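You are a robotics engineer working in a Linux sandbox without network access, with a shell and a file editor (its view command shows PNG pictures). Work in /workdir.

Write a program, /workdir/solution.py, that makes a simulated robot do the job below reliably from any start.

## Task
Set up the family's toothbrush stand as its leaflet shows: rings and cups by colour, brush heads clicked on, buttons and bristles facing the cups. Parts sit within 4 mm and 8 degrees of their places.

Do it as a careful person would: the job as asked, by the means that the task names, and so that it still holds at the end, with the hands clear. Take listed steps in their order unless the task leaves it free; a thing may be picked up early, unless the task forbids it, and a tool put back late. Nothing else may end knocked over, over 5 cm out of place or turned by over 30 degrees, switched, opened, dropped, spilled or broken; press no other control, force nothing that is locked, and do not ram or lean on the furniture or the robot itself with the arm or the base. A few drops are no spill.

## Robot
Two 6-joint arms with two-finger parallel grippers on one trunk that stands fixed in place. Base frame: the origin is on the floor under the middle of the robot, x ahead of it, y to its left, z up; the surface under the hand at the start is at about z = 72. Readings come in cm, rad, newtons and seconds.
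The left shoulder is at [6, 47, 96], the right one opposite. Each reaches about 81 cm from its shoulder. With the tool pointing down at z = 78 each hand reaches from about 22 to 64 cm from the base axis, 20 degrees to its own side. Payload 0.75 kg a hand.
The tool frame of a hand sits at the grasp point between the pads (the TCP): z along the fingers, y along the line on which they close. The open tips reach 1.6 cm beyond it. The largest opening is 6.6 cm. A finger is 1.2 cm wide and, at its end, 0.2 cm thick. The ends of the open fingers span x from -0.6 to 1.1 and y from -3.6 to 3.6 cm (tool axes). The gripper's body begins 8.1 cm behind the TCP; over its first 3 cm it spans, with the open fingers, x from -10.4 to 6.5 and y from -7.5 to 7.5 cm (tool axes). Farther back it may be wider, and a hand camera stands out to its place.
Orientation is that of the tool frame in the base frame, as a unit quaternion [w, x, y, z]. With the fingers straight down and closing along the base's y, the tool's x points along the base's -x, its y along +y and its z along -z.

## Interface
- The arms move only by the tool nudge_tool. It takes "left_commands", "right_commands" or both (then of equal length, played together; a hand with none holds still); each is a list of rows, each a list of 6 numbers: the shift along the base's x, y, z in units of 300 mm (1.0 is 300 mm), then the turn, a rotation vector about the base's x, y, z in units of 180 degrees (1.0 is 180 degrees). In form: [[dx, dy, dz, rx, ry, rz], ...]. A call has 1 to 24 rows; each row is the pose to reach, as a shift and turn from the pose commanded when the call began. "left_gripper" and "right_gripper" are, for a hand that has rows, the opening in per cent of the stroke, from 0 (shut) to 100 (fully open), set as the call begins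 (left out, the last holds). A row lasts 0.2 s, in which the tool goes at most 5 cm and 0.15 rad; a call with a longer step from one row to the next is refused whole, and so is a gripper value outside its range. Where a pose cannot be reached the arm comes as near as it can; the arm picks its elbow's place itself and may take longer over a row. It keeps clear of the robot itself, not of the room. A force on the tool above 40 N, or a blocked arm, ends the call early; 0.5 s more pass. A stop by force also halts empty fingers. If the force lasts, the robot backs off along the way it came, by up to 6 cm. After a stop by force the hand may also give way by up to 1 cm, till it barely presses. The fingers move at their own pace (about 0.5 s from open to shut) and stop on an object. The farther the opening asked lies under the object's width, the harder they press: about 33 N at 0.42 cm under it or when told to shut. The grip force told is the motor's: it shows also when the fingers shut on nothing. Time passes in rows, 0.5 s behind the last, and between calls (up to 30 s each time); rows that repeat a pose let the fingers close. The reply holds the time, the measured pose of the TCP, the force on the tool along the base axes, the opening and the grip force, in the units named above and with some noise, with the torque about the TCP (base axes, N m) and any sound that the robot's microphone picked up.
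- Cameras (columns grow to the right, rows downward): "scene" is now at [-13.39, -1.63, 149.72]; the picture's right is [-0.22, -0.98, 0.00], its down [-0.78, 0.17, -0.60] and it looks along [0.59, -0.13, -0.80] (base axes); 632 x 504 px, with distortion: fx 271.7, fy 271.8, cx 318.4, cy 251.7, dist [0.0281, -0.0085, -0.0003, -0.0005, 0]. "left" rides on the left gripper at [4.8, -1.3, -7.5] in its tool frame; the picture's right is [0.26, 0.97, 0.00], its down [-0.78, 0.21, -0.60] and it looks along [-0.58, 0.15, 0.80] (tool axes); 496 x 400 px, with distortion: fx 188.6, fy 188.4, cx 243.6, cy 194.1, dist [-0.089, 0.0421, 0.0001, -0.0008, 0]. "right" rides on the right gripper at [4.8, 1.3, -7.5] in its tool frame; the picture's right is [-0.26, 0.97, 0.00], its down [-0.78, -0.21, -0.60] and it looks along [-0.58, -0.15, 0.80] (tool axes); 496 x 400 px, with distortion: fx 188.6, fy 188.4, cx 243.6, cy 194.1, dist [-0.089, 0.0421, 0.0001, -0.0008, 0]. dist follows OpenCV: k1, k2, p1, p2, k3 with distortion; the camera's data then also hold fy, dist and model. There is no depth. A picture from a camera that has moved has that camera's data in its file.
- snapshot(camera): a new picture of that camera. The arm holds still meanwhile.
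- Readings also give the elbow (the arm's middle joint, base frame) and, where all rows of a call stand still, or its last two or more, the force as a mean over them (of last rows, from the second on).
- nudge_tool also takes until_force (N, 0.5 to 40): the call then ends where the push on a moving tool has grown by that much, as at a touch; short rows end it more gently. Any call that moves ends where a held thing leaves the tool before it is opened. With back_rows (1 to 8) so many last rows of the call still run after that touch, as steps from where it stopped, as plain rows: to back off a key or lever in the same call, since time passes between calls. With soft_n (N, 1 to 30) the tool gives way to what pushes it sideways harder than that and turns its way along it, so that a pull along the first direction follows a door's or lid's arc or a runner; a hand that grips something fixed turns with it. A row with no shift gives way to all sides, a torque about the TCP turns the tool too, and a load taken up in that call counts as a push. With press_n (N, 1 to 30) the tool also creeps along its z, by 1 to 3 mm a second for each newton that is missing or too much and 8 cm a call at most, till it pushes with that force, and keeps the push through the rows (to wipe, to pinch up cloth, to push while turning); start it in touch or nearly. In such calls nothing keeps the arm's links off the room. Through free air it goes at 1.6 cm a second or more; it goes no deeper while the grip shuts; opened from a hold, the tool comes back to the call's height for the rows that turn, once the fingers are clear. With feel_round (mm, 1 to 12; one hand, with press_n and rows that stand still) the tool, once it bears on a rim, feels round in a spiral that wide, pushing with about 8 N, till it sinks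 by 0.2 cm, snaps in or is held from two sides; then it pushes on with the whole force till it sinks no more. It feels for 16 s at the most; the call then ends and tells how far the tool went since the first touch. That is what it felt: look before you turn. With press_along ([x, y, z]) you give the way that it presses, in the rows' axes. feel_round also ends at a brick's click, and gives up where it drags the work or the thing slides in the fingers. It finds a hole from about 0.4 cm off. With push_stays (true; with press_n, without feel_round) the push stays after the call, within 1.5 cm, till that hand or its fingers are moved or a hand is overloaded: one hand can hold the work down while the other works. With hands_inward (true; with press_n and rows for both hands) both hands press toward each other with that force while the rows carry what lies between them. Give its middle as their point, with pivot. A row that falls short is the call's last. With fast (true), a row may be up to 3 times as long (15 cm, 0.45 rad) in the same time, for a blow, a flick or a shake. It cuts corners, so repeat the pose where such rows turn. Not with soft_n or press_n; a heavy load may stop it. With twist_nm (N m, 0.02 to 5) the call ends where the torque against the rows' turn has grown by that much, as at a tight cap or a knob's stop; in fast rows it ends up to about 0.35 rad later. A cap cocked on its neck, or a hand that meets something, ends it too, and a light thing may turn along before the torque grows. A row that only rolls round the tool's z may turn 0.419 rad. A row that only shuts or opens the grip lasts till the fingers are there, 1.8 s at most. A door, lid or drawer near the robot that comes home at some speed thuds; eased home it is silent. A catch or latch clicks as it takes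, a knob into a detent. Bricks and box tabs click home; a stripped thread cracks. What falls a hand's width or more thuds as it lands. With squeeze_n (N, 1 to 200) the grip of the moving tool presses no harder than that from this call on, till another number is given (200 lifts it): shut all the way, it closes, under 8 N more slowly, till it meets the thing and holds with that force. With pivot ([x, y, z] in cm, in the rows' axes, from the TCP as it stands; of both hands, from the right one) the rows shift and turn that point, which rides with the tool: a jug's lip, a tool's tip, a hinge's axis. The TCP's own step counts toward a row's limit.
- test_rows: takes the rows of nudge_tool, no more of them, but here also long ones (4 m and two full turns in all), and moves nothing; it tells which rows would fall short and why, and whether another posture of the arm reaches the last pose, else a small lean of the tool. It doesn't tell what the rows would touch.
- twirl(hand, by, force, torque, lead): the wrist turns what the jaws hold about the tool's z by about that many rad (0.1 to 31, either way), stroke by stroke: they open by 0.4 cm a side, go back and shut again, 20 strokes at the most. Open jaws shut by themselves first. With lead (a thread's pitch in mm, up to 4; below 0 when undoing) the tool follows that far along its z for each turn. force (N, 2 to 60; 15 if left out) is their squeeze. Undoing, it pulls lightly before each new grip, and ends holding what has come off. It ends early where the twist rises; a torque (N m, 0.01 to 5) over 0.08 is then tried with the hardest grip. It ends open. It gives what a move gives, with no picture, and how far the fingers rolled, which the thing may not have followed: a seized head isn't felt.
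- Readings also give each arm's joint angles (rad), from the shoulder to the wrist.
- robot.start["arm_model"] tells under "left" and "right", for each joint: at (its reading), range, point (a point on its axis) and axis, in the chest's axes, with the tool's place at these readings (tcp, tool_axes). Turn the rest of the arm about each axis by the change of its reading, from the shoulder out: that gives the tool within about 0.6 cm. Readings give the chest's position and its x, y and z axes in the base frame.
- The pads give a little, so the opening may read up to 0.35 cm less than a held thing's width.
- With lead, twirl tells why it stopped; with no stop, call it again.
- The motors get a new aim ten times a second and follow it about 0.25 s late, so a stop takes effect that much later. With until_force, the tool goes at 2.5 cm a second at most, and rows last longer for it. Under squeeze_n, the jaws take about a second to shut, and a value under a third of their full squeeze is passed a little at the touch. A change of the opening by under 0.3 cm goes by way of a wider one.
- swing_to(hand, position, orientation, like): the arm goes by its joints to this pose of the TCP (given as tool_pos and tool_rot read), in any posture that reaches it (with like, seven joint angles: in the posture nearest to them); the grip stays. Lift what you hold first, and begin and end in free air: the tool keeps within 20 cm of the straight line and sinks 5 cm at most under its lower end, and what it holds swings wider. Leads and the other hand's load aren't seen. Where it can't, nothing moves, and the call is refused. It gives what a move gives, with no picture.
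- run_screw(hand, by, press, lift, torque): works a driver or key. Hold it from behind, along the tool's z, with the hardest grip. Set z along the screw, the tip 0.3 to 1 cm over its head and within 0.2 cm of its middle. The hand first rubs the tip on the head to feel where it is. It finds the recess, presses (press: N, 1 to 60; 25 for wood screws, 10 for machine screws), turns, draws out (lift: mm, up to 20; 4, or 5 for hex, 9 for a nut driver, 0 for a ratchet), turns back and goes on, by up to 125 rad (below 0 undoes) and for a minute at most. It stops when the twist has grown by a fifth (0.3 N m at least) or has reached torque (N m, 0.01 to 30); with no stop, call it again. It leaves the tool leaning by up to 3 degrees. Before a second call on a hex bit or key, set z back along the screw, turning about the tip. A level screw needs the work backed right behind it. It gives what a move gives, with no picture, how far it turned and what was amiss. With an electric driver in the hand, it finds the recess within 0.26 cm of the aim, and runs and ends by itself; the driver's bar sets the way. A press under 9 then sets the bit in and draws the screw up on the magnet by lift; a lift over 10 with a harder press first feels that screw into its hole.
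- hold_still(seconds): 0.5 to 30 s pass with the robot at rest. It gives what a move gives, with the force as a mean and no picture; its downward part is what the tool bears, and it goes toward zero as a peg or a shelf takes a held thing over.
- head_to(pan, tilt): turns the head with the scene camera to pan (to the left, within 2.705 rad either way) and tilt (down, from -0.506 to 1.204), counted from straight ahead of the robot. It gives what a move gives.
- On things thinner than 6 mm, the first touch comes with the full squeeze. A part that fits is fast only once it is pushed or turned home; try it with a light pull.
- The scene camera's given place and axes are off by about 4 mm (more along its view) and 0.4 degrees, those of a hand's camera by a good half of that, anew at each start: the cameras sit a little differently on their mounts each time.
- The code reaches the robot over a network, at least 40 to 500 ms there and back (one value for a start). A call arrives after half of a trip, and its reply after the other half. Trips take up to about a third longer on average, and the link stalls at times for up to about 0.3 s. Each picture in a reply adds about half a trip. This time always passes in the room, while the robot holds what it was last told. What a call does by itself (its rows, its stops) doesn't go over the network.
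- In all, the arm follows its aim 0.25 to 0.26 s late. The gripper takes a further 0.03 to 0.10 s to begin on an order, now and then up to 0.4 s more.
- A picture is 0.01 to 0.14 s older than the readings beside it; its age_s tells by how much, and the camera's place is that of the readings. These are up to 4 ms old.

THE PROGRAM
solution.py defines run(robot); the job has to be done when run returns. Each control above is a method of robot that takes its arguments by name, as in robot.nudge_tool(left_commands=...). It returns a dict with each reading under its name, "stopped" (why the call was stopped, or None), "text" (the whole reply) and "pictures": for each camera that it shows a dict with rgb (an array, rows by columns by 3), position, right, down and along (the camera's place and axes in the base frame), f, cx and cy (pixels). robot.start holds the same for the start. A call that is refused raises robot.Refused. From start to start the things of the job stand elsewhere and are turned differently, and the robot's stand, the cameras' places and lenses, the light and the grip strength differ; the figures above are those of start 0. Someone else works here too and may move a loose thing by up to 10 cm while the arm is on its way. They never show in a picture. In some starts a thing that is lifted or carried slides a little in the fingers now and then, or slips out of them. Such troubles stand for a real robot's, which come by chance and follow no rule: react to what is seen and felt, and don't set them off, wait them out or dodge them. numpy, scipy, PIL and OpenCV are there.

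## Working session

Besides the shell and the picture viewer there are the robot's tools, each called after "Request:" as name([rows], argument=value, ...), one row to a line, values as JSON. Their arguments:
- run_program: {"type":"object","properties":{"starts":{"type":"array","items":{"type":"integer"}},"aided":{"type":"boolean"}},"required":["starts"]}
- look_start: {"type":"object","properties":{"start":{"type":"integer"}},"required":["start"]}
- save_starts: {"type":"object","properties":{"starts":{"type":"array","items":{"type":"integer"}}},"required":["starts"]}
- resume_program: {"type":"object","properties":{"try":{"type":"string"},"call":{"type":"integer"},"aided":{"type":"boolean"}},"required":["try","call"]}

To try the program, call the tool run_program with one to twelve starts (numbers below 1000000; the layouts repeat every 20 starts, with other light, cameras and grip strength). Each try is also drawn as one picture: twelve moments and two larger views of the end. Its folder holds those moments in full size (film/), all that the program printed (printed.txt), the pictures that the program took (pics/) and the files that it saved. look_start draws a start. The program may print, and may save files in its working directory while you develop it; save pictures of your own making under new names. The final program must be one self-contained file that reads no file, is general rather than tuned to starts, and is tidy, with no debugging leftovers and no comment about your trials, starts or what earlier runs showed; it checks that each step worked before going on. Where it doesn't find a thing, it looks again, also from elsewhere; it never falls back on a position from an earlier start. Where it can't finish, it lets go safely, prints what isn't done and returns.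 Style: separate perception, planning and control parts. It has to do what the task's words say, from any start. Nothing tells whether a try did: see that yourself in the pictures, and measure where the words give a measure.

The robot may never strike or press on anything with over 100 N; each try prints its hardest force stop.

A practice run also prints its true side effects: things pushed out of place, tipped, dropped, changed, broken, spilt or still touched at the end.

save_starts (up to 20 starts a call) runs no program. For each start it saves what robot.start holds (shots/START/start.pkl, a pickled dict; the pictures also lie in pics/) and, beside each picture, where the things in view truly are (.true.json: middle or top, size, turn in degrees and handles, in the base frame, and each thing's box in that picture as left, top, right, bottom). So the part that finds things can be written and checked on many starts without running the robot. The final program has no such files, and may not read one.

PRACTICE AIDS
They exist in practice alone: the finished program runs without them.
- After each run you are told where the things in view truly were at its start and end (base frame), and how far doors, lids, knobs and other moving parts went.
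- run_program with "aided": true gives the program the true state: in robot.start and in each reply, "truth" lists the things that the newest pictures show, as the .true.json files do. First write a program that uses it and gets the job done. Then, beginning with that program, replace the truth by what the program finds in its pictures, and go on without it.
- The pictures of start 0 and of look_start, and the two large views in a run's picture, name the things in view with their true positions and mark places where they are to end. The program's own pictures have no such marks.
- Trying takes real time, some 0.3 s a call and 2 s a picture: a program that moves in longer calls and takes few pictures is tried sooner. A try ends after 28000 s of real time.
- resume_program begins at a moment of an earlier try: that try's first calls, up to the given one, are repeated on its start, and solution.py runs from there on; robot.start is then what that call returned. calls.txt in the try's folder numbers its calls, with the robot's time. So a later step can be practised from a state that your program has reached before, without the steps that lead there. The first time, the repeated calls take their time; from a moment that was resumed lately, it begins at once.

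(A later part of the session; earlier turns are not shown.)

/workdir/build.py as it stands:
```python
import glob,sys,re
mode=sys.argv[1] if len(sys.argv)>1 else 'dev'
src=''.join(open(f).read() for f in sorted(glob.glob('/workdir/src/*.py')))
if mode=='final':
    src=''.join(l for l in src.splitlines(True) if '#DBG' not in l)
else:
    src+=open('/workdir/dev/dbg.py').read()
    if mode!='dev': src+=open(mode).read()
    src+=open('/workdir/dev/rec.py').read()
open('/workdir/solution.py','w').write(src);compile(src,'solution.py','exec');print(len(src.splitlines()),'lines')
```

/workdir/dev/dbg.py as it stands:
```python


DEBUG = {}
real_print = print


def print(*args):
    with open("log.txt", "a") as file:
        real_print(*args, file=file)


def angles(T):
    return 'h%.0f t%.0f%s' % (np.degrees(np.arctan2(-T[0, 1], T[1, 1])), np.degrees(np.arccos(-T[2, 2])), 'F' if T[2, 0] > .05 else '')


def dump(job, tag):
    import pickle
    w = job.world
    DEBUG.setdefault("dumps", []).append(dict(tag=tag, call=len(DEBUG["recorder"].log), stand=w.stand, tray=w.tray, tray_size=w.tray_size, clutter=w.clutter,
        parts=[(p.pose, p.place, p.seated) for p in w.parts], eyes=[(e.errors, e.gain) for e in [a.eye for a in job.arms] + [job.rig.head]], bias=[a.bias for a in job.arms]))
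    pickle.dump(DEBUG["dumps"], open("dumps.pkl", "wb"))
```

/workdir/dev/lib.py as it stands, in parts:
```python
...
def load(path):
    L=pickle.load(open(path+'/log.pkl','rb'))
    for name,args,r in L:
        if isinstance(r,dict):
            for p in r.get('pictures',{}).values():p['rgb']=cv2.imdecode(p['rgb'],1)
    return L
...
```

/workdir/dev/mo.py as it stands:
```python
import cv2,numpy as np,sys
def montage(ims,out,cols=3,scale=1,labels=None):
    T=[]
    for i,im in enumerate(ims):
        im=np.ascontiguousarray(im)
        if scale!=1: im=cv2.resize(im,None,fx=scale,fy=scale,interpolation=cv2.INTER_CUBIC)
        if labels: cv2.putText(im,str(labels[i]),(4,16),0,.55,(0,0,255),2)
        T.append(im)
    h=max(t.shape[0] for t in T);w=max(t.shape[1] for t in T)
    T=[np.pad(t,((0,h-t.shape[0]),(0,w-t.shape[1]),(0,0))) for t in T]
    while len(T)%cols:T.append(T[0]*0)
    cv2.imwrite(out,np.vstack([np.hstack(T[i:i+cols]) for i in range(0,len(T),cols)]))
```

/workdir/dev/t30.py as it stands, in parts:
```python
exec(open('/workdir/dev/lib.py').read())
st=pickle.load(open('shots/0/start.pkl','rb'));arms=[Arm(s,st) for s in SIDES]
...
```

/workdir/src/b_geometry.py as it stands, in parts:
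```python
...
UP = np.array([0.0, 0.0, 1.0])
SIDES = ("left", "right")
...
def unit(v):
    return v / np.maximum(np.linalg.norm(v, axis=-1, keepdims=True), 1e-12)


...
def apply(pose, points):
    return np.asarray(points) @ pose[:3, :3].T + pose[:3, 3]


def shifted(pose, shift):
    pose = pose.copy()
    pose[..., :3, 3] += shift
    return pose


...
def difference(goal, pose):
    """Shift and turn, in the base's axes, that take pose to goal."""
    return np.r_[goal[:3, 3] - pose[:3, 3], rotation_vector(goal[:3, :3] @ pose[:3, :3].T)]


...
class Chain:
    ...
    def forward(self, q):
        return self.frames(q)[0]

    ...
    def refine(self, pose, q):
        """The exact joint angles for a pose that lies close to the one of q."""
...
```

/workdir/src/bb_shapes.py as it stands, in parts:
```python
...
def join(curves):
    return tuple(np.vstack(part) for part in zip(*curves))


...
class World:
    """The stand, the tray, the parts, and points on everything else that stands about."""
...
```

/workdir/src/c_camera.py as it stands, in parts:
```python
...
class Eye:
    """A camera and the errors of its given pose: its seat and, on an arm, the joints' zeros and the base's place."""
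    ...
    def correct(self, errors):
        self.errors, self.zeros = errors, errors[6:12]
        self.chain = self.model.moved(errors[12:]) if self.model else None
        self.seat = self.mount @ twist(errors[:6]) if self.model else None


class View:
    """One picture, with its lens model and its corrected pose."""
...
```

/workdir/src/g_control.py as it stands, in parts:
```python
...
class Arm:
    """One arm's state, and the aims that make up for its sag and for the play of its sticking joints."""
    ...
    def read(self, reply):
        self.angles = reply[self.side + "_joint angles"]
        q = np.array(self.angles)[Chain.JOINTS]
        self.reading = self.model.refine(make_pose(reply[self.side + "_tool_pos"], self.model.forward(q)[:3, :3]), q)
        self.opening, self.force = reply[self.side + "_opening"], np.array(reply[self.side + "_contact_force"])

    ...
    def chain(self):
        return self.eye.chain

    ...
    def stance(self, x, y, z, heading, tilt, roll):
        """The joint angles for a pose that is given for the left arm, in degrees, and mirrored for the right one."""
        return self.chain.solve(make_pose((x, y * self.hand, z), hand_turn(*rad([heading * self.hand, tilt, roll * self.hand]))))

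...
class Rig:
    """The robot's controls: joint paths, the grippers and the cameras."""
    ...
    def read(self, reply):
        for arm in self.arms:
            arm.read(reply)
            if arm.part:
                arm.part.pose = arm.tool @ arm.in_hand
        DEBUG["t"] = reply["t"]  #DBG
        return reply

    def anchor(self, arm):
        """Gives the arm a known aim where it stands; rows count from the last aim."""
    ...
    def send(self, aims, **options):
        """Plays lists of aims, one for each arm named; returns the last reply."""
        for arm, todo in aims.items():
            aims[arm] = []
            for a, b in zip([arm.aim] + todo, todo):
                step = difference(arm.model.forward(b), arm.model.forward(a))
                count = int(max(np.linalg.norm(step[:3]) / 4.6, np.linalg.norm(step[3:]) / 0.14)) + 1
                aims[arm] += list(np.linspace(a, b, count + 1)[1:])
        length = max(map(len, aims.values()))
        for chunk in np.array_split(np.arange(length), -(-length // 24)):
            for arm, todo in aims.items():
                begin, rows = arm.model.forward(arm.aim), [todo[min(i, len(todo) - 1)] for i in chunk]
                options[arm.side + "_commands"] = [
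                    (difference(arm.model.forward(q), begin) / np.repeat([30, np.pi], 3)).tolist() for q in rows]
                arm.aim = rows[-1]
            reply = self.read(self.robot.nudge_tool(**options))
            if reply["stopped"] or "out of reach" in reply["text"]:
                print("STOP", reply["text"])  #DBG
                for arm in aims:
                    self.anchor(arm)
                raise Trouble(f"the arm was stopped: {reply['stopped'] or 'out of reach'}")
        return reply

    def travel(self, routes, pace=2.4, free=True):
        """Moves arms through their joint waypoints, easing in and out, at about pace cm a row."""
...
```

```bash
cd /workdir; cat >> dev/lib.py <<'EOF'
def replay(path,k=0):
    """log, arms with the calibration of dump k, world of dump k"""
    L=load(path);st=L[0][2];arms={s:Arm(s,st) for s in SIDES};head=Eye(st['pictures']['scene'])
    D=pickle.load(open(path+'/dumps.pkl','rb'));d=D[k]
    for eye,(e,g) in zip([arms['left'].eye,arms['right'].eye,head],d['eyes']):eye.correct(e);eye.gain=g
    w=World();w.stand,w.tray,w.tray_size,w.clutter=d['stand'],d['tray'],d['tray_size'],d['clutter']
    for p,(pose,place,seated) in zip(w.parts,d['parts']):p.pose,p.place,p.seated=pose,place,seated
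    for a,b in zip(arms.values(),d['bias']):a.bias=b
    return L,arms,head,w
def at(L,arms,i):
    while not isinstance(L[i][2],dict) or 'left_joint angles' not in L[i][2]: i-=1
    for a in arms.values():a.read(L[i][2])
def view_at(L,arms,head,i):
    s=L[i][1]['camera'];p=L[i][2]['pictures'][s];at(L,arms,i)
    return View(p,head) if s=='scene' else View(p,arms[s].eye,arms[s].reading,arms[s].opening)
EOF
cat > dev/t40.py <<'EOF'
exec(open('/workdir/dev/lib.py').read())
L,arms,head,w=replay(sys.argv[1]);side=sys.argv[2];a=arms[side]
pt=np.array(eval(sys.argv[5])) if len(sys.argv)>5 else np.zeros(3)
prev=None
for i in range(int(sys.argv[3]),int(sys.argv[4])):
    n,args,r=L[i];at(L,arms,i);T=a.tool
    if prev is None:prev=T;q0=a.joints
    rows=args.get(side+'_commands')
    print(i,n[:4],len(rows) if rows else '-',(np.array(rows[-1])*np.repeat([300,180],3)).round(1) if rows else '','| pt',apply(T,pt).round(2),'rot',np.degrees(difference(T,prev)[3:]).round(1),'dq',((a.joints-q0)*1000).round(0),'F',a.force,a.opening)
print(L[int(sys.argv[4])-1][2].keys()); print(L[int(sys.argv[4])-1][2]['text'])
EOF
export OMP_NUM_THREADS=1 OPENBLAS_NUM_THREADS=1; python3 dev/t40.py runs/012_start2 right 92 103 "(4.9,0,4.15)";  python3 dev/t40.py runs/012_start1 right 90 102 "(4.9,0,4.15)" | head -12
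```

```text
92 nudg -  | pt [56.98 -4.43 76.43] rot [0. 0. 0.] dq [0. 0. 0. 0. 0. 0.] F [-1.9 -2.  -0.5] 2.46
93 snap -  | pt [56.98 -4.43 76.43] rot [0. 0. 0.] dq [0. 0. 0. 0. 0. 0.] F [-1.9 -2.  -0.5] 2.46
94 snap -  | pt [56.98 -4.43 76.43] rot [0. 0. 0.] dq [0. 0. 0. 0. 0. 0.] F [-1.9 -2.  -0.5] 2.46
95 nudg 6 [ 1.3 -0.1 -4.1  0.1 -0.  -0.1] | pt [57.14 -4.26 76.03] rot [ 0.4 -0.2 -0.2] dq [  0.  13.  -8. -14.  -5.  21.] F [ 1.   0.9 -0.7] 2.46
96 nudg 5 [-0.4 -0.2 -0.2 -0.2  0.1 -0. ] | pt [57.04 -4.21 75.97] rot [ 0.5  0.  -0. ] dq [-0. 12. -6. -7. -9. 15.] F [-0.2  0.4 -2.7] 2.46
97 nudg 5 [-0.2  0.1 -0.1  0.   0.   0.1] | pt [57.02 -4.22 75.95] rot [0.4 0.  0.1] dq [-0. 12. -6. -6. -9. 11.] F [ 0.8  0.4 -0.9] 2.46
98 nudg 5 [-0.1 -0.  -0.1 -0.  -0.   0. ] | pt [57.03 -4.34 75.94] rot [ 0. -0.  0.] dq [ 0. 12. -6. -8. -4. 10.] F [-1.6 -0.7 -0.6] 2.46
99 nudg 5 [-0.  -0.1 -0.1 -0.1 -0.  -0.1] | pt [57.12 -4.24 76.01] rot [ 0.3 -0.3  0.1] dq [ -0.  12.  -7. -15.  -9.  16.] F [ 2.8  1.9 -0.4] 2.46
100 nudg 13 [  0.3  -0.4 -25.1   0.2  -0.2   0.1] | pt [57.83 -3.66 75.82] rot [ 1.4 -2.3  0.8] dq [ -1.  29. -11. -95. -41.  92.] F [-5.6 -4.3  9.4] 2.46
101 nudg 3 [0. 0. 0. 0. 0. 0.] | pt [57.5  -3.89 74.67] rot [ 1.1 -1.3  0.4] dq [ -0.  45. -11. -88. -39.  96.] F [-0.7  0.1  2.6] 5.0
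102 nudg 9 [-34.9  -3.   41.6   0.6  -0.8   0.1] | pt [53.8  -4.56 77.3 ] rot [ 1.3 -1.2  0.3] dq [  43. -103.  189. -168.  -32.  220.] F [ 3.   2.  -1.7] 4.99
dict_keys(['stopped', 'text', 't', 'left_tool_pos', 'left_tool_rot', 'left_contact_force', 'left_ft_torque', 'left_opening', 'left_grasp_force', 'left_joint angles', 'left_elbow', 'right_tool_pos', 'right_tool_rot', 'right_contact_force', 'right_ft_torque', 'right_opening', 'right_grasp_force', 'right_joint angles', 'right_elbow', "right joints allow a turn about the tool's z of", 'chest position', 'chest axes', 'head pan, tilt', 'truth', 'pictures'])
t: 207.4
left_tool_pos: [53.08, 12.31, 83.3]
left_tool_rot: [0.428, 0.44, 0.732, -0.296]
left_contact_force: [0.4, 0.5, -0.4]
left_ft_torque: [-0.03, -0.04, -0.01]
left_opening: 6.57
left_grasp_force: 0.0
left_joint angles: [0.436, 0.707, 0.0, 1.712, 1.904, 0.66, -2.299]
left_elbow: [27.9, 36.83, 115.04]
right_tool_pos: [53.95, -5.29, 83.34]
right_tool_rot: [0.397, -0.031, 0.914, 0.077]
right_contact_force: [3.0, 2.0, -1.7]
right_ft_torque: [0.04, 0.01, -0.01]
right_opening: 4.99
right_grasp_force: 0.1
right_joint angles: [0.852, 0.796, 0.0, 1.335, -1.042, 0.525, 1.587]
right_elbow: [22.87, -27.76, 112.93]
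right joints allow a turn about the tool's z of: [1.396, -4.538]
chest position: [-0.01, -0.01, 95.99]
chest axes: [[1.0, 0.0, 0.0], [0.0, 1.0, 0.0], [0.0, 0.0, 1.0]]
head pan, tilt: [-0.199, 0.895]
90 nudg -  | pt [57.37 -3.63 76.09] rot [0. 0. 0.] dq [0. 0. 0. 0. 0. 0.] F [-2.3 -1.7  0.7] 2.5
91 nudg -  | pt [57.37 -3.6  76.08] rot [ 0.2  0.  -0. ] dq [-0. -0.  1. -1. -2.  4.] F [-1.5 -0.2 -0.4] 2.5
92 snap -  | pt [57.37 -3.6  76.08] rot [ 0.2  0.  -0. ] dq [-0. -0.  1. -1. -2.  4.] F [-1.5 -0.2 -0.4] 2.5
93 snap -  | pt [57.37 -3.6  76.08] rot [ 0.2  0.  -0. ] dq [-0. -0.  1. -1. -2.  4.] F [-1.5 -0.2 -0.4] 2.5
94 nudg 6 [ 0.3  0.4 -3.8 -0.4  0.2 -0.1] | pt [57.31 -3.82 75.39] rot [-0.7  0.5 -0.3] dq [  0.  16. -13.  10.  12. -11.] F [-3.8 -4.8 -0.4] 2.5
95 nudg 5 [ 0.1  0.4 -0.6  0.1 -0.   0.1] | pt [57.28 -3.49 75.63] rot [-0.1  0.7 -0.1] dq [  1.  15. -20.  27.   9. -23.] F [-1.  -2.2  0. ] 2.5
96 nudg 5 [-0.   0.7  2.1  0.   0.2 -0.1] | pt [57.29 -3.49 75.64] rot [-0.1  0.7 -0.1] dq [  0.  15. -21.  28.   9. -24.] F [-2.8 -1.4 -0.8] 2.5
97 nudg 5 [ 0.  0.  0. -0.  0.  0.] | pt [57.29 -3.5  75.64] rot [-0.2  0.7 -0.1] dq [  1.  15. -21.  26.  10. -23.] F [-5.  -5.9  0.5] 2.5
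98 nudg 5 [-0. -0. -0. -0. -0. -0.] | pt [57.29 -3.5  75.65] rot [-0.2  0.7 -0.1] dq [  1.  15. -21.  27.  10. -23.] F [ 1.2  2.  -1.5] 2.5
99 nudg 13 [  1.2  -0.3 -24.8   0.3  -0.1  -0. ] | pt [57.66 -3.71 73.66] rot [-0.3  0.3 -0.5] dq [ -3.  59. -33. -25.  -8.  32.] F [-3.9 -2.4  4.2] 2.47
100 nudg 3 [0. 0. 0. 0. 0. 0.] | pt [57.65 -3.72 73.66] rot [-0.3  0.2 -0.4] dq [ -3.  58. -31. -27.  -8.  34.] F [1.3 2.5 0.5] 4.96
101 nudg 9 [-34.5  -8.2  35.6  -0.2  -0.6  -0.4] | pt [53.88 -4.41 76.55] rot [-0.3  0.6 -0.6] dq [  40. -103.  185.  -99.   -5.  151.] F [-2.1 -2.3 -1.6] 4.96
```

```bash
cd /workdir; ls dev runs; for f in $(ls -t dev/exp*.py | head -4); do echo "## $f"; cat $f | cut -c1-200; done
```

```text
dev:
ba.py
base.py
cal0.pkl
dbg.py
exp1.py
exp2.py
exp3.py
fit1.py
fit2.py
lib.py
mo.py
rec.py
t1.py
t10.py
t11.py
t12.py
t13.py
t14.py
t15.py
t16.py
t2.py
t20.py
t21.py
t22.py
t23.py
t24.py
t25.py
t26.py
t27.py
t28.py
t29.py
t3.py
t30.py
t4.py
t40.py
t5.py
t6.py
t7.py
t8.py
t9.py

runs:
002_start1
003_start0
004_start0
004_start5
004_start6
004_start8
005_start0
006_start0
006_start5
007_start0
007_start11
007_start14
007_start6
008_start11
008_start14
009_start2
010_start2
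011_start1
011_start13
011_start14
011_start17
011_start3
011_start5
011_start7
011_start9
012_start0
012_start1
012_start2
012_start7
## dev/exp3.py

def run(robot):
    rig=Rig(robot)
    f=lambda v:' '.join('%5.1f'%x for x in v)
    for a in rig.arms: rig.look(a)
    for x,y,z,h,t in [(50,15,94,10,20),(54,24,95,-35,30),(43,14,93,-50,40),(30,13,92,-15,35),(31,20,95,45,0),(40,36,97,40,5),(42,38,97,-70,10),(30,34,98,-5,0)]:
        G={a:make_pose([x,y*a.hand,z],hand_turn(rad(h)*a.hand,rad(t))) for a in rig.arms}
        rig.travel({a:[a.chain.solve(G[a])] for a in rig.arms})
        for a in rig.arms:
            print(a.side[0],f(difference(G[a],a.tool)[:3]*10),'|',f(a.bias*1e3))
            rig.look(a)
    rig.look()
    a=rig.arms[0]
    for o in (4,2,1,0,3,6.6):
        rig.grip(a,o);print(o,a.opening)
## dev/exp2.py

def run(robot):
    import pickle
    arms={s:Arm(s,robot.start) for s in SIDES}
    T={'left':make_pose([57,13,93],hand_turn(rad(-15),rad(40))),'right':make_pose([57,-13,93],hand_turn(rad(15),rad(40)))}
    for s in SIDES:
        quat=np.roll(Rotation.from_matrix(T[s][:3,:3]).as_quat(),1)
        robot.swing_to(hand=s,position=list(map(float,T[s][:3,3])),orientation=list(map(float,quat)),like=list(map(float,robot.start[s+'_joint angles'])))
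    D=[]
    def call(tag,rows,**kw):
        rows=[[float(x) for x in np.array(r,float)/np.repeat([30,np.pi],3)] for r in rows]
        r=robot.nudge_tool(left_commands=rows,right_commands=rows,**kw)
        D.append((tag,{s:(r[s+'_tool_pos'],r[s+'_tool_rot'],r[s+'_joint angles']) for s in SIDES},r['t']))
    e=np.eye(6)
    u=unit(np.array([1,0,1,0,0,0.]));w=unit(np.array([0,0,0,0,1,.6]))
    sg=1
    for name,v,sizes in (('s',u,((.04,1),(.09,1),(.14,1),(.25,1),(.04,8),(.09,6),(.2,3))),('t',w,((.002,1),(.004,1),(.006,1),(.009,1),(.002,8),(.004,6),(.009,3)))):
        for d,n in sizes:
            sg=-sg
            big=1.2 if name=='s' else .06
            call('lead',[v*sg*big*(i+1)/6 for i in range(6)])
            for k in range(11):call('%s %g x%d'%(name,d,n),[v*sg*d*(i+1) for i in range(n)])
    pickle.dump(D,open('d.pkl','wb'))
## dev/exp1.py

DEBUG={}
def run(robot):
    arms={s:Arm(s,robot.start) for s in SIDES}
    def readall(r):
        for a in arms.values():a.read(r)
    for s,a in arms.items():
        p=np.array(robot.start[s+'_tool_pos']);quat=robot.start[s+'_tool_rot']
        r=robot.swing_to(hand=s,position=list(map(float,p)),orientation=list(map(float,quat)),like=list(map(float,robot.start[s+'_joint angles'])))
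        a.aim=a.chain.refine(make_pose(p,Rotation.from_quat(np.roll(quat,-1)).as_matrix()),a.reading);readall(r)
        print(s,r['t'],r['stopped'],((a.aim-a.reading)*1000).round(1))
    def go(goals,rests=2,tag='',lin=False):
        paths={};n=1
        for s,T in goals.items():
            d=difference(T,arms[s].tool);n=max(n,int(np.ceil(max(np.linalg.norm(d[:3])/(1 if lin else 3.3),np.linalg.norm(d[3:])/.1))))
        for s,T in goals.items():
            a=arms[s];q=a.chain.solve(T);paths[s]=[a.joints+(q-a.joints)*(i+1)/n for i in range(n)]
        AA={s:arms[s].aims(paths[s],rests) for s in goals};N=n+rests+1
        for idx in np.array_split(np.arange(N),-(-N//24)):
            args={}
            for s in goals:
                a=arms[s];aims=[AA[s][i] for i in idx];c=a.chain.forward(a.aim)
                args[s+'_commands']=[[float(x) for x in difference(a.chain.forward(q),c)/np.repeat([30,np.pi],3)] for q in aims];a.aim=aims[-1]
            r=robot.nudge_tool(**args);readall(r)
        if r['stopped'] or 'reach' in r['text']:print(r['text'])
        for s in goals:
            a=arms[s];e=paths[s][-1]-a.joints;a.learn(paths[s][-1])
            f=lambda v:' '.join('%5.1f'%x for x in v)
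            print(tag,s[0],'mm',f(difference(goals[s],a.tool)[:3]*10),'| e',f(e*1e3*np.where(a.way==0,1,a.way)),'| sag',f(a.sag*1e3),'| play',f(a.play*1e3))
    def both(x,y,z,h,t): return {'left':make_pose([x,y,z],hand_turn(rad(h),rad(t))),'right':make_pose([x,-y,z],hand_turn(-rad(h),rad(t)))}
    robot.snapshot(camera='left');robot.snapshot(camera='right')
    for k,p in enumerate([(50,15,94,10,20),(54,24,95,-35,30),(43,14,93,-50,40),(30,13,92,-15,35),(31,22,95,45,10),(40,34,97,50,25),(42,38,97,-70,10),(30,34,98,-5,0)]):
        go(both(*p),tag='survey')
        robot.snapshot(camera='left');robot.snapshot(camera='right')
    robot.snapshot(camera='scene')
    rng=np.random.default_rng(0)
    for base in ((57,13,93,-25,45),(34,14,93,0,45)):
        G=both(*base);go(G,tag='base');go(G,tag='again')
        for rests in (1,2,3):
            for size in (4,1,.2,.1):
                d=unit(rng.normal(size=3))*size*[1,.5,1]
                H={s:shifted(G[s],d*[1,1 if s=='left' else -1,1]) for s in G}
                go(H,rests,'r%d %.1f'%(rests,size),True);go(H,rests,'   again')
            b={s:a.tool for s,a in arms.items()};readall(robot.hold_still(seconds=5));print('creep',[(difference(a.tool,b[s])[:3]*10).round(1) for s,a in arms.items()])
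```

```bash
cd /workdir; ls runs/009_start2 runs/010_start2 runs/008_start11; cat > dev/t41.py <<'EOF'
exec(open('/workdir/dev/lib.py').read())
import os
for r in ('009_start2','010_start2'):
    if os.path.exists(f'runs/{r}/d.pkl'):
        D=pickle.load(open(f'runs/{r}/d.pkl','rb'))
        last=None
        for k,g in itertools.groupby(D,key=lambda d:d[0]):
            g=list(g)
            if k=='lead':last=g[-1];continue
            g=[last]+g
            for s in ('left',):
                P=np.array([d[1][s][0] for d in g]);Q=np.array([d[1][s][2] for d in g])
                print(k,s,'dx',(np.diff(P[:,0])*10).round(1),'dy',(np.diff(P[:,1])*10).round(1)); print('      dq5',(np.diff(Q[:,5])*1000).round(0),'dq4',(np.diff(Q[:,4])*1000).round(0))
EOF
export OMP_NUM_THREADS=1 OPENBLAS_NUM_THREADS=1; python3 dev/t41.py
```

```text
runs/008_start11:
calls.txt
film
film.png
log.pkl
log.txt
pics
printed.txt
solution.py

runs/009_start2:
calls.txt
d.pkl
film
film.png
log.pkl
pics
printed.txt
solution.py

runs/010_start2:
calls.txt
d.pkl
film
film.png
log.pkl
pics
printed.txt
solution.pyTraceback (most recent call last):
  File "/workdir/dev/t41.py", line 12, in <module>
    P=np.array([d[1][s][0] for d in g]);Q=np.array([d[1][s][2] for d in g])
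                ~^^^
TypeError: 'NoneType' object is not subscriptable
```

```bash
cd /workdir; sed -i "s/for r in ('009_start2','010_start2')/for r in ('010_start2',)/" dev/t41.py; export OMP_NUM_THREADS=1 OPENBLAS_NUM_THREADS=1; python3 dev/t41.py; sed -n '/^def run/,$p' runs/009_start2/solution.py | head -30
```

```text
s 0.04 x1 left dx [-1.  -0.6 -0.2 -0.3 -0.1 -0.7 -0.1 -0.5 -0.1  0.1 -0.4] dy [-0.7 -0.2  0.   0.3  0.   0.4  0.   0.5  0.1 -0.4  0.4]
      dq5 [-4. -2.  0.  0.  0. -3.  0. -2.  0. -3.  0.] dq4 [ 6.  3.  0.  0.  0.  0.  0. -2. -1.  0. -2.]
s 0.09 x1 left dx [0.4 0.3 1.3 0.3 0.2 1.8 0.4 0.7 0.1 0.6 0.4] dy [ 0.  -0.5  0.1 -0.2 -0.1 -0.7 -0.2  0.7  0.  -0.6  0.7]
      dq5 [2. 2. 3. 4. 3. 2. 2. 1. 0. 4. 2.] dq4 [1. 2. 5. 2. 2. 3. 2. 4. 0. 1. 4.]
s 0.14 x1 left dx [-0.8 -0.9 -1.6 -0.4 -0.9 -1.5 -0.4 -1.1 -0.5 -1.4 -1.4] dy [ 0.5 -0.1  0.9  0.3 -0.7  0.5 -0.4 -0.5  0.5  0.3 -0.5]
      dq5 [-5. -3. -4. -3. -4. -3.  0. -6. -3. -4. -1.] dq4 [-2. -5. -3. -5. -4. -5. -2. -5. -4. -5. -3.]
s 0.25 x1 left dx [2.2 1.6 2.2 1.9 2.  1.5 1.8 1.9 0.9 1.8 2.2] dy [ 0.3 -0.8  0.1 -0.6  0.7 -1.2  0.4 -1.2  0.8  0.3  0.5]
      dq5 [ 6.  5.  9.  7.  5.  9.  7. 10.  3.  6.  5.] dq4 [8. 7. 9. 5. 9. 7. 5. 7. 4. 7. 7.]
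s 0.04 x8 left dx [-2.1 -3.  -2.2 -2.5 -2.1 -2.7 -2.4 -2.5 -2.  -2.4 -2.9] dy [ 0.2  0.1  0.2  0.1 -0.6  1.   0.1  0.7 -0.1 -0.5  0.2]
      dq5 [ -9.  -7.  -7. -10.  -9.  -7.  -9. -10.  -7.  -6.  -8.] dq4 [ -5. -10.  -7. -11. -10.  -9. -10. -11. -10.  -9. -11.]
s 0.09 x6 left dx [3.3 4.2 4.1 3.4 4.  4.4 3.8 3.7 3.6 3.9 4.1] dy [-0.9  0.5 -0.3  0.2 -0.9  0.7 -1.   0.3 -0.2 -0.2  0. ]
      dq5 [16. 12. 14. 11. 16. 17. 16. 14. 14. 19. 16.] dq4 [14. 17. 14. 14. 14. 16. 12. 10. 14. 11. 12.]
s 0.2 x3 left dx [-3.6 -3.9 -5.5 -3.4 -5.  -4.6 -3.9 -4.3 -3.5 -5.2 -4. ] dy [ 0.1  1.3  0.1 -0.4 -0.1  0.4  0.  -1.   1.1  0.3 -0.2]
      dq5 [-18. -19. -17. -14. -16. -16. -12. -17. -14. -14. -14.] dq4 [-12. -14. -18. -12. -16. -17. -16. -21. -17. -19. -21.]
t 0.002 x1 left dx [ 0.   0.2 -1.4  0.1  0.1  0.3  0.1  0.1  0.1  0.3 -0.7] dy [-0.1 -0.1 -0.9  0.1 -0.1  0.3 -0.1 -0.1  0.  -0.3 -0.2]
      dq5 [ 0.  0.  1.  2.  0. 14.  2.  0.  0.  0.  0.] dq4 [ 0.  0. 18.  1.  0.  7.  0.  0.  0.  0.  7.]
t 0.004 x1 left dx [ 0.4 -0.7  0.3  0.  -0.4  0.  -0.1  0.4  0.1  0.6 -0.5] dy [-1.   0.3  0.1  0.   0.3  0.2  0.1  0.8 -0.1 -0.4  0.5]
      dq5 [ -7.  -2. -17.   0.   0. -14.   0.  -2.   0.  -7.  -4.] dq4 [  0.  -2. -19.   0.   0. -16.   0. -15.  -7. -14.  -4.]
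t 0.006 x1 left dx [ 0.1 -0.5  0.1  1.2  0.1  0.  -0.6  0.3 -0.4  0.5  0.1] dy [-0.1 -0.4 -0.1 -0.8  0.5 -1.   0.1  0.2  0.3  0.4  0. ]
      dq5 [ 0. 11.  1. 16.  9.  0. 14.  0.  7. 17.  2.] dq4 [ 2. 18.  0. 12.  2.  8. 11.  1. 13.  5.  0.]
t 0.009 x1 left dx [-0.9  0.2  0.3  0.5 -0.5  0.2  0.3  0.5 -0.4 -0.5  0.4] dy [ 0.  -0.7  0.7  0.2  0.1  0.4  0.5 -0.2  0.7 -0.3  0.1]
      dq5 [-18.  -9.  -3. -19.  -2. -12. -12.  -7. -11. -19.  -7.] dq4 [-12.  -2. -10. -25.   0. -15. -19. -14. -20. -14. -20.]
t 0.002 x8 left dx [-1.3  0.8 -0.7 -0.1 -0.5  0.  -0.5 -0.2 -0.2  0.4 -0.3] dy [-1.  -1.4  0.3 -1.6  0.2 -0.6 -0.7  0.7 -0.5 -0.4  0. ]
      dq5 [19. 17. 21. 23.  9. 22. 23. 12. 21. 27. 20.] dq4 [36. 21. 19. 30.  7. 23. 21. 14. 19. 15. 20.]
t 0.004 x6 left dx [-0.3  1.6 -0.2  0.2 -1.1  1.6 -0.8  0.9 -0.7 -0.3 -0.2] dy [ 1.6  0.6 -0.3  0.  -1.   1.3 -0.1  0.1  0.1 -0.3 -0.2]
      dq5 [-28. -26. -34. -24. -37. -21. -26. -23. -26. -28. -24.] dq4 [-24. -30. -33. -26. -33. -47. -46. -47. -45. -58. -61.]
t 0.009 x3 left dx [-0.9 -0.6 -0.1 -0.5  0.3 -0.8  0.6 -0.3 -0.6  0.6  0.8] dy [-0.6 -1.7 -1.  -0.4 -0.2 -0.7  0.6 -0.1 -0.3 -0.6  0.5]
      dq5 [21. 28. 28. 38. 28. 38. 21. 39. 28. 41. 28.] dq4 [49. 60. 42. 47. 40. 36. 27. 26. 26. 28. 14.]
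def run(robot):
    import pickle
    arms={s:Arm(s,robot.start) for s in SIDES}
    T={'left':make_pose([57,13,93],hand_turn(rad(-15),rad(40))),'right':make_pose([57,-13,93],hand_turn(rad(15),rad(40)))}
    for s in SIDES:
        quat=np.roll(Rotation.from_matrix(T[s][:3,:3]).as_quat(),1)
        robot.swing_to(hand=s,position=list(map(float,T[s][:3,3])),orientation=list(map(float,quat)),like=list(map(float,robot.start[s+'_joint angles'])))
    D=[]
    def call(tag,rows,**kw):
        rows=[[float(x) for x in np.array(r,float)/np.repeat([30,np.pi],3)] for r in rows]
        r=robot.nudge_tool(left_commands=rows,right_commands=rows,**kw)
        D.append((tag,{s:(r[s+'_tool_pos'],r[s+'_tool_rot'],r[s+'_joint angles']) for s in SIDES},r['t']))
    e=np.eye(6)
    for d in (0,.002,.02,.1):
        for k in range(12):call('shift %g'%d,[e[2]*d*(-1)**k])
    for d in (1e-5,3e-4,1.5e-3,5e-3):
        for k in range(12):call('turn %g'%d,[e[4]*d*(-1)**k])
    for k in range(12):call('ret 2',[(e[2]-e[0])*2]*2+[e[0]*0])
    for k in range(12):call('ret 2 hold',[(e[2]-e[0])*2]*2+[e[0]*0]*4)
    for k in range(12):call('ret 2 slow',[(e[2]-e[0])*x for x in (2,2,1.5,1,.7,.5,.3,.2,.1,0)])
    for k in range(12):call('ret turn',[e[4]*.05]*2+[e[0]*0])
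    for k in range(12):call('ret turn hold',[e[4]*.05]*2+[e[0]*0]*4)
    for k in range(12):
        call('out',[e[4]*.05]);call('back',[-e[4]*.05]);call('zero',[e[0]*0]);call('tiny',[e[2]*.002*(-1)**k])
    pickle.dump(D,open('d.pkl','wb'))


class Recorder:
    def __init__(self, robot):
        self.robot, self.start, self.Refused, self.log = robot, robot.start, robot.Refused, [("start", {}, self.strip(robot.start))]
```

```bash
cd /workdir; cat > dev/t41.py <<'EOF'
exec(open('/workdir/dev/lib.py').read())
D=pickle.load(open(f'runs/009_start2/d.pkl','rb'))
for k,g in itertools.groupby(D[:-48],key=lambda d:d[0]):
    g=list(g)
    for s in ('left',):
        P=np.array([d[1][s][0] for d in g]);Q=np.array([d[1][s][2] for d in g])
        print(k.ljust(14),'x',((P[:,0]-P[0,0])*10).round(1),'y',((P[:,1]-P[0,1])*10).round(1)); print('      q4',((Q[:,4]-Q[0,4])*1000).round(0),'q5',((Q[:,5]-Q[0,5])*1000).round(0),'q6',((Q[:,6]-Q[0,6])*1000).round(0))
g=D[-48:]
Q=np.array([d[1]['left'][2] for d in g]);print(((Q[:,4]-Q[1,4])*1000).reshape(-1,4).T,((Q[:,5]-Q[1,5])*1000).reshape(-1,4).T)
EOF
export OMP_NUM_THREADS=1 OPENBLAS_NUM_THREADS=1; python3 dev/t41.py
```

```text
shift 0        x [ 0.   0.   0.1  0.   0.   0.  -0.1 -0.1 -0.2 -0.2 -0.3 -0.3] y [0.  0.  0.3 0.4 0.4 0.5 0.8 0.8 0.9 0.9 0.9 0.9]
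      q4 [0. 0. 0. 0. 0. 0. 0. 0. 0. 0. 0. 0.] q5 [0. 0. 0. 0. 0. 0. 0. 0. 0. 0. 0. 0.] q6 [ 0.  0.  0. -2. -2. -2. -2. -2. -2. -2. -2. -2.]
shift 0.002    x [0.  0.  0.  0.  0.  0.  0.  0.  0.  0.2 0.2 0.2] y [0.  0.1 0.1 0.2 0.2 0.2 0.3 0.3 0.3 0.5 0.5 0.5]
      q4 [0. 0. 0. 0. 0. 0. 0. 0. 0. 0. 0. 0.] q5 [0. 0. 0. 0. 0. 0. 0. 0. 0. 0. 0. 0.] q6 [0. 0. 0. 0. 0. 0. 0. 0. 0. 0. 0. 0.]
shift 0.02     x [ 0.   0.   0.   0.  -0.3 -0.2 -0.2 -0.2 -0.2 -0.2 -0.1 -0.1] y [0.  0.1 0.1 0.1 0.1 0.1 0.2 0.2 0.2 0.2 0.2 0.2]
      q4 [ 0.  0.  0.  0.  0.  0.  0.  0.  0.  0.  0. -2.] q5 [0. 0. 0. 0. 0. 0. 0. 0. 0. 0. 0. 0.] q6 [0. 0. 0. 0. 0. 0. 0. 0. 0. 0. 0. 0.]
shift 0.1      x [ 0.   0.1  0.1  0.  -0.1 -0.1 -0.1 -0.1 -0.1  0.   0.   0.1] y [0.  0.  0.1 0.1 0.1 0.1 0.1 0.3 0.2 0.2 0.2 0. ]
      q4 [0. 0. 0. 0. 0. 0. 0. 0. 0. 0. 0. 0.] q5 [0. 0. 0. 0. 2. 2. 2. 2. 2. 2. 2. 0.] q6 [ 0.  0.  0. -2. -2. -2. -2. -2. -2. -2. -2. -2.]
turn 1e-05     x [ 0.   0.  -0.1 -0.1 -0.1 -0.1  0.   0.   0.   0.   0.   0. ] y [0.  0.1 0.1 0.1 0.1 0.2 0.2 0.2 0.2 0.2 0.3 0.3]
      q4 [0. 0. 0. 0. 0. 0. 0. 0. 0. 0. 0. 0.] q5 [0. 0. 0. 0. 0. 0. 0. 0. 0. 0. 0. 0.] q6 [0. 0. 0. 0. 0. 0. 0. 0. 0. 0. 0. 0.]
turn 0.0003    x [ 0.  -0.1 -0.1 -0.1 -0.1  0.2  0.2  0.2  0.2  0.2  0.2  0.2] y [0.  0.  0.  0.  0.  0.1 0.1 0.1 0.1 0.1 0.1 0.1]
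      q4 [0. 0. 0. 0. 0. 0. 0. 0. 0. 0. 0. 0.] q5 [0. 0. 0. 0. 0. 0. 0. 0. 0. 0. 0. 0.] q6 [0. 0. 0. 0. 0. 0. 0. 0. 0. 0. 0. 0.]
turn 0.0015    x [ 0.   0.  -0.1 -0.1 -0.1 -0.1 -0.2 -0.2 -0.2 -0.2 -0.1 -0.1] y [0.  0.  0.1 0.1 0.1 0.1 0.2 0.2 0.1 0.1 0.1 0.2]
      q4 [0. 0. 0. 0. 0. 0. 0. 0. 0. 0. 0. 0.] q5 [0. 0. 0. 0. 0. 0. 0. 0. 0. 0. 0. 0.] q6 [ 0.  0.  0. -2. -2. -2.  0.  0. -2. -2. -2. -2.]
turn 0.005     x [ 0.   0.   0.   0.1  0.1  0.1  0.1  0.1  0.1  0.1  0.1 -0.3] y [0.  0.  0.  0.  0.  0.  0.  0.  0.  0.1 0.1 0.1]
      q4 [0. 0. 0. 0. 0. 0. 0. 0. 0. 0. 0. 0.] q5 [0. 0. 0. 0. 0. 0. 0. 0. 0. 0. 0. 0.] q6 [0. 0. 0. 0. 0. 0. 0. 0. 0. 0. 0. 0.]
ret 2          x [ 0.   0.2 -0.1  0.8  1.3  1.5  2.2  0.7  0.3  0.3  0.5  0.7] y [ 0.  -0.9 -2.4 -0.6 -1.9  0.1 -0.6 -1.9 -1.9 -2.2 -2.1 -1.9]
      q4 [ 0. -4. -5. -4. -2.  0.  2. -2. -2. -2. -2. -2.] q5 [ 0.  5.  5.  2.  9.  5.  7.  9.  9. 10.  9.  7.] q6 [ 0.  0.  4.  2. -1. -3. -7. -1.  0. -1. -1.  0.]
ret 2 hold     x [ 0.   0.3  1.1  1.8  1.6  1.7  1.1 -0.8 -0.4  0.1 -0.5  1. ] y [ 0.   0.2 -1.  -1.8 -1.1 -1.8 -0.7 -1.3 -0.8 -1.1 -2.3 -0.8]
      q4 [0. 0. 0. 2. 3. 2. 2. 0. 2. 0. 0. 3.] q5 [ 0. -3.  0.  4.  4.  2.  2.  5.  4.  2.  5.  7.] q6 [ 0. -2. -2. -4. -5. -4. -4.  0. -2.  0.  2. -5.]
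ret 2 slow     x [ 0.   0.5 -0.3 -0.3  0.   0.1 -0.5 -0.3 -0.1 -0.3 -0.4  0. ] y [ 0.   0.4  0.3  0.3  0.  -0.2 -0.6  0.1 -0.5  0.2 -1.  -0.6]
      q4 [ 0. -2. -4. -2. -2.  0. -2. -2. -2. -2. -2. -2.] q5 [ 0. -2. -4. -2. -2.  0.  0. -4.  0. -2.  0. -2.] q6 [0. 0. 4. 2. 2. 0. 4. 2. 2. 2. 4. 4.]
ret turn       x [ 0.  -0.1 -0.2  0.4  0.1  0.5  0.5 -0.4 -1.  -1.1 -0.2 -0.1] y [0.  0.8 1.2 1.2 1.8 1.6 1.5 1.1 1.9 0.7 2.3 1.4]
      q4 [  0.  -4.  -7.  -9.  -9.  -7. -11.  -2.  -7.  -2.   0.  -5.] q5 [0. 7. 5. 3. 5. 9. 9. 2. 0. 0. 7. 7.] q6 [ 0.  1.  8.  8.  8.  8. 12.  7. 10.  1. -2.  7.]
ret turn hold  x [ 0.  -1.  -0.8 -1.2 -0.7 -1.1 -0.9 -2.1 -1.6 -1.5 -2.  -1.5] y [ 0.   0.   0.1  0.3  0.5  0.2  0.  -0.4 -0.7  0.6 -0.3 -0.5]
      q4 [ 0.  2.  2.  0. -5. -9. -4.  3.  3. -2.  5.  5.] q5 [ 0. -5.  2.  2.  0. -5. -2. -7. -5. -2. -9. -5.] q6 [ 0.  0. -4.  3.  5. 10.  5.  0.  0.  0. -2. -2.]
[[72. 86. 80. 77. 80. 75. 73. 79. 73. 84. 73. 79.]
 [ 0.  7.  5.  7.  2. 11. -3.  5. -2.  0.  7.  0.]
 [-3. -3.  5.  5.  0.  9. -3.  4. -5. -5.  5. -3.]
 [-3. -3.  5.  5.  0.  9. -3.  4. -5. -5.  5. -3.]] [[ 47.  40.  38.  42.  47.  42.  50.  38.  42.  42.  43.  43.]
 [  0.   3.  -2.  -5.   0.   0.  -5.  -2.  -4.  -7.  -7.  -7.]
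 [ -5.   0.  -2.  -5.  -9.  -2.  -5.  -4.  -4.  -9.  -9.  -9.]
 [ -5.   0.  -2.  -7. -11.  -2.  -5.  -4.  -4.  -9.  -9.  -9.]]
```

```bash
cd /workdir; cat > dev/exp4.py <<'EOF'

def run(robot):
    rig=Rig(robot);f=lambda v:' '.join('%5.1f'%x for x in v)
    pt=np.array([3,0,3.])
    def swing(a,aim):
        pose=a.model.forward(aim);quat=np.roll(Rotation.from_matrix(pose[:3,:3]).as_quat(),1)
        t=DEBUG['t'];r=rig.read(robot.swing_to(hand=a.side,position=pose[:3,3].tolist(),orientation=quat.tolist(),like=list(a.angles)));a.aim=aim
        return r['t']-t
    def shift(a,d,n=2,hold=0):
        rows=[(np.r_[d*(i+1)/n/30,0,0,0]).tolist() for i in range(n)];rows+=rows[-1:]*hold
        rig.read(robot.nudge_tool(**{a.side+'_commands':rows}))
        a.aim=a.model.refine(shifted(a.model.forward(a.aim),d),a.aim)
    rig.travel({a:[a.stance(52,14,95,10,45,0)] for a in rig.arms})
    a=rig.arms[0];rig.anchor(a);base=a.aim.copy();q0=a.joints;p0=apply(a.tool,pt)
    def show(tag,dt=0):print(tag,'%.1f'%dt,'|',f((a.aim-base)*1e3),'|',f((a.joints-q0)*1e3),'|',f((apply(a.tool,pt)-p0)*10))
    e=np.eye(6)
    for k in range(12):show('A',swing(a,base+(k%2==0)*np.array([0,0,0,.03,.02,0])))
    for k in range(10):show('B5',swing(a,base+e[4]*.002*(k+1)))
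    b=a.aim.copy()
    for k in range(8):show('B4',swing(a,b+e[3]*.004*(k+1)))
    b=a.aim.copy()
    for k in range(10):show('B2',swing(a,b+e[1]*.004*(k+1)))
    for k in range(5):rig.read(robot.hold_still(seconds=1+k));show('creep')
    b=a.aim.copy()
    for k in range(8):show('B1',swing(a,b+e[0]*.002*(k+1)))
    for k in range(4):rig.read(robot.hold_still(seconds=1+k));show('creep')
    a=rig.arms[1];rng=np.random.default_rng(0)
    for k in range(10):
        rig.travel({a:[a.stance(52+rng.normal()*2,14+rng.normal()*2,95,10,45,0)]})
        radial=unit((apply(a.tool,pt)-a.chain.shoulder)*[1,1,0]);way=-UP+.4*radial+.35*np.cross(UP,radial)
        goal=apply(a.tool,pt)+way*1.6+np.r_[rng.normal(size=2)*.1,0];out=[]
        for s in (.7,.5,.3,.15,0):
            shift(a,goal-way*s-apply(a.tool,pt));d=apply(a.tool,pt)-goal+way*s
            out.append(f(np.array([d@radial,d@np.cross(UP,radial),d[2]])*10))
        shift(a,-UP*.4);d=apply(a.tool,pt)-goal;out.append(f(np.array([d@radial,d@np.cross(UP,radial),d[2]])*10))
        print('glide',' |'.join(out))
EOF
python3 build.py dev/exp4.py
```

```text
1849 lines
```

Request:
run_program(starts=[2])

```text
start 2: the program ran to its end; ended at 157 s after 131 calls; force stops 0; side effects: none; picture: runs/013_start2/film.png
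truly, at the start (base frame, cm): toothbrush handle middle [57.5, 22.0, 80.1], turned -65.0 degrees; blue name ring middle [30.5, -2.2, 73.3], turned -15.0 degrees; blue rinsing cup middle [40.8, -26.4, 76.8], turned 163.0 degrees; toothbrush handle middle [57.5, -20.5, 80.1], turned -130.0 degrees; pink name ring middle [31.5, 10.0, 73.3], turned -90.0 degrees; pink rinsing cup middle [31.9, 16.9, 76.8], turned 151.0 degrees; toothbrush handle middle [52.0, 27.2, 80.1], turned -105.0 degrees; green name ring middle [29.8, -7.9, 73.3], turned -168.0 degrees; green rinsing cup middle [40.8, 26.9, 76.8], turned 76.0 degrees; toothbrush handle middle [52.0, -25.2, 80.1], turned -35.0 degrees; yellow name ring middle [34.2, 4.3, 73.3], turned -62.0 degrees; yellow rinsing cup middle [31.3, -14.9, 76.8], turned -95.0 degrees; orange toothpaste tube middle [39.4, -41.3, 78.3], turned -81.0 degrees; brush head middle [38.3, 11.6, 76.7], turned -120.0 degrees; brush head middle [38.3, 4.4, 76.7], turned -70.0 degrees; brush head middle [38.4, -2.7, 76.7], turned -40.0 degrees
truly, at the end (base frame, cm): toothbrush handle middle [57.5, 22.0, 80.1], turned -65.0 degrees; blue name ring middle [30.5, -2.2, 73.3], turned -15.0 degrees; blue rinsing cup middle [40.8, -26.4, 76.8], turned 163.0 degrees; toothbrush handle middle [57.5, -20.5, 80.1], turned -130.0 degrees; pink name ring middle [31.5, 10.0, 73.3], turned -90.0 degrees; pink rinsing cup middle [31.9, 16.9, 76.8], turned 151.0 degrees; toothbrush handle middle [52.0, 27.2, 80.1], turned -105.0 degrees; green name ring middle [29.8, -7.9, 73.3], turned -168.0 degrees; green rinsing cup middle [40.8, 26.9, 76.8], turned 76.0 degrees; toothbrush handle middle [52.0, -25.2, 80.1], turned -35.0 degrees; yellow name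 ring middle [34.2, 4.3, 73.3], turned -62.0 degrees; yellow rinsing cup middle [31.3, -14.9, 76.8], turned -95.0 degrees; orange toothpaste tube middle [39.4, -41.3, 78.3], turned -81.0 degrees; brush head middle [38.3, 11.6, 76.7], turned -120.0 degrees; brush head middle [38.3, 4.4, 76.7], turned -70.0 degrees; brush head middle [38.4, -2.7, 76.7], turned -40.0 degrees
```

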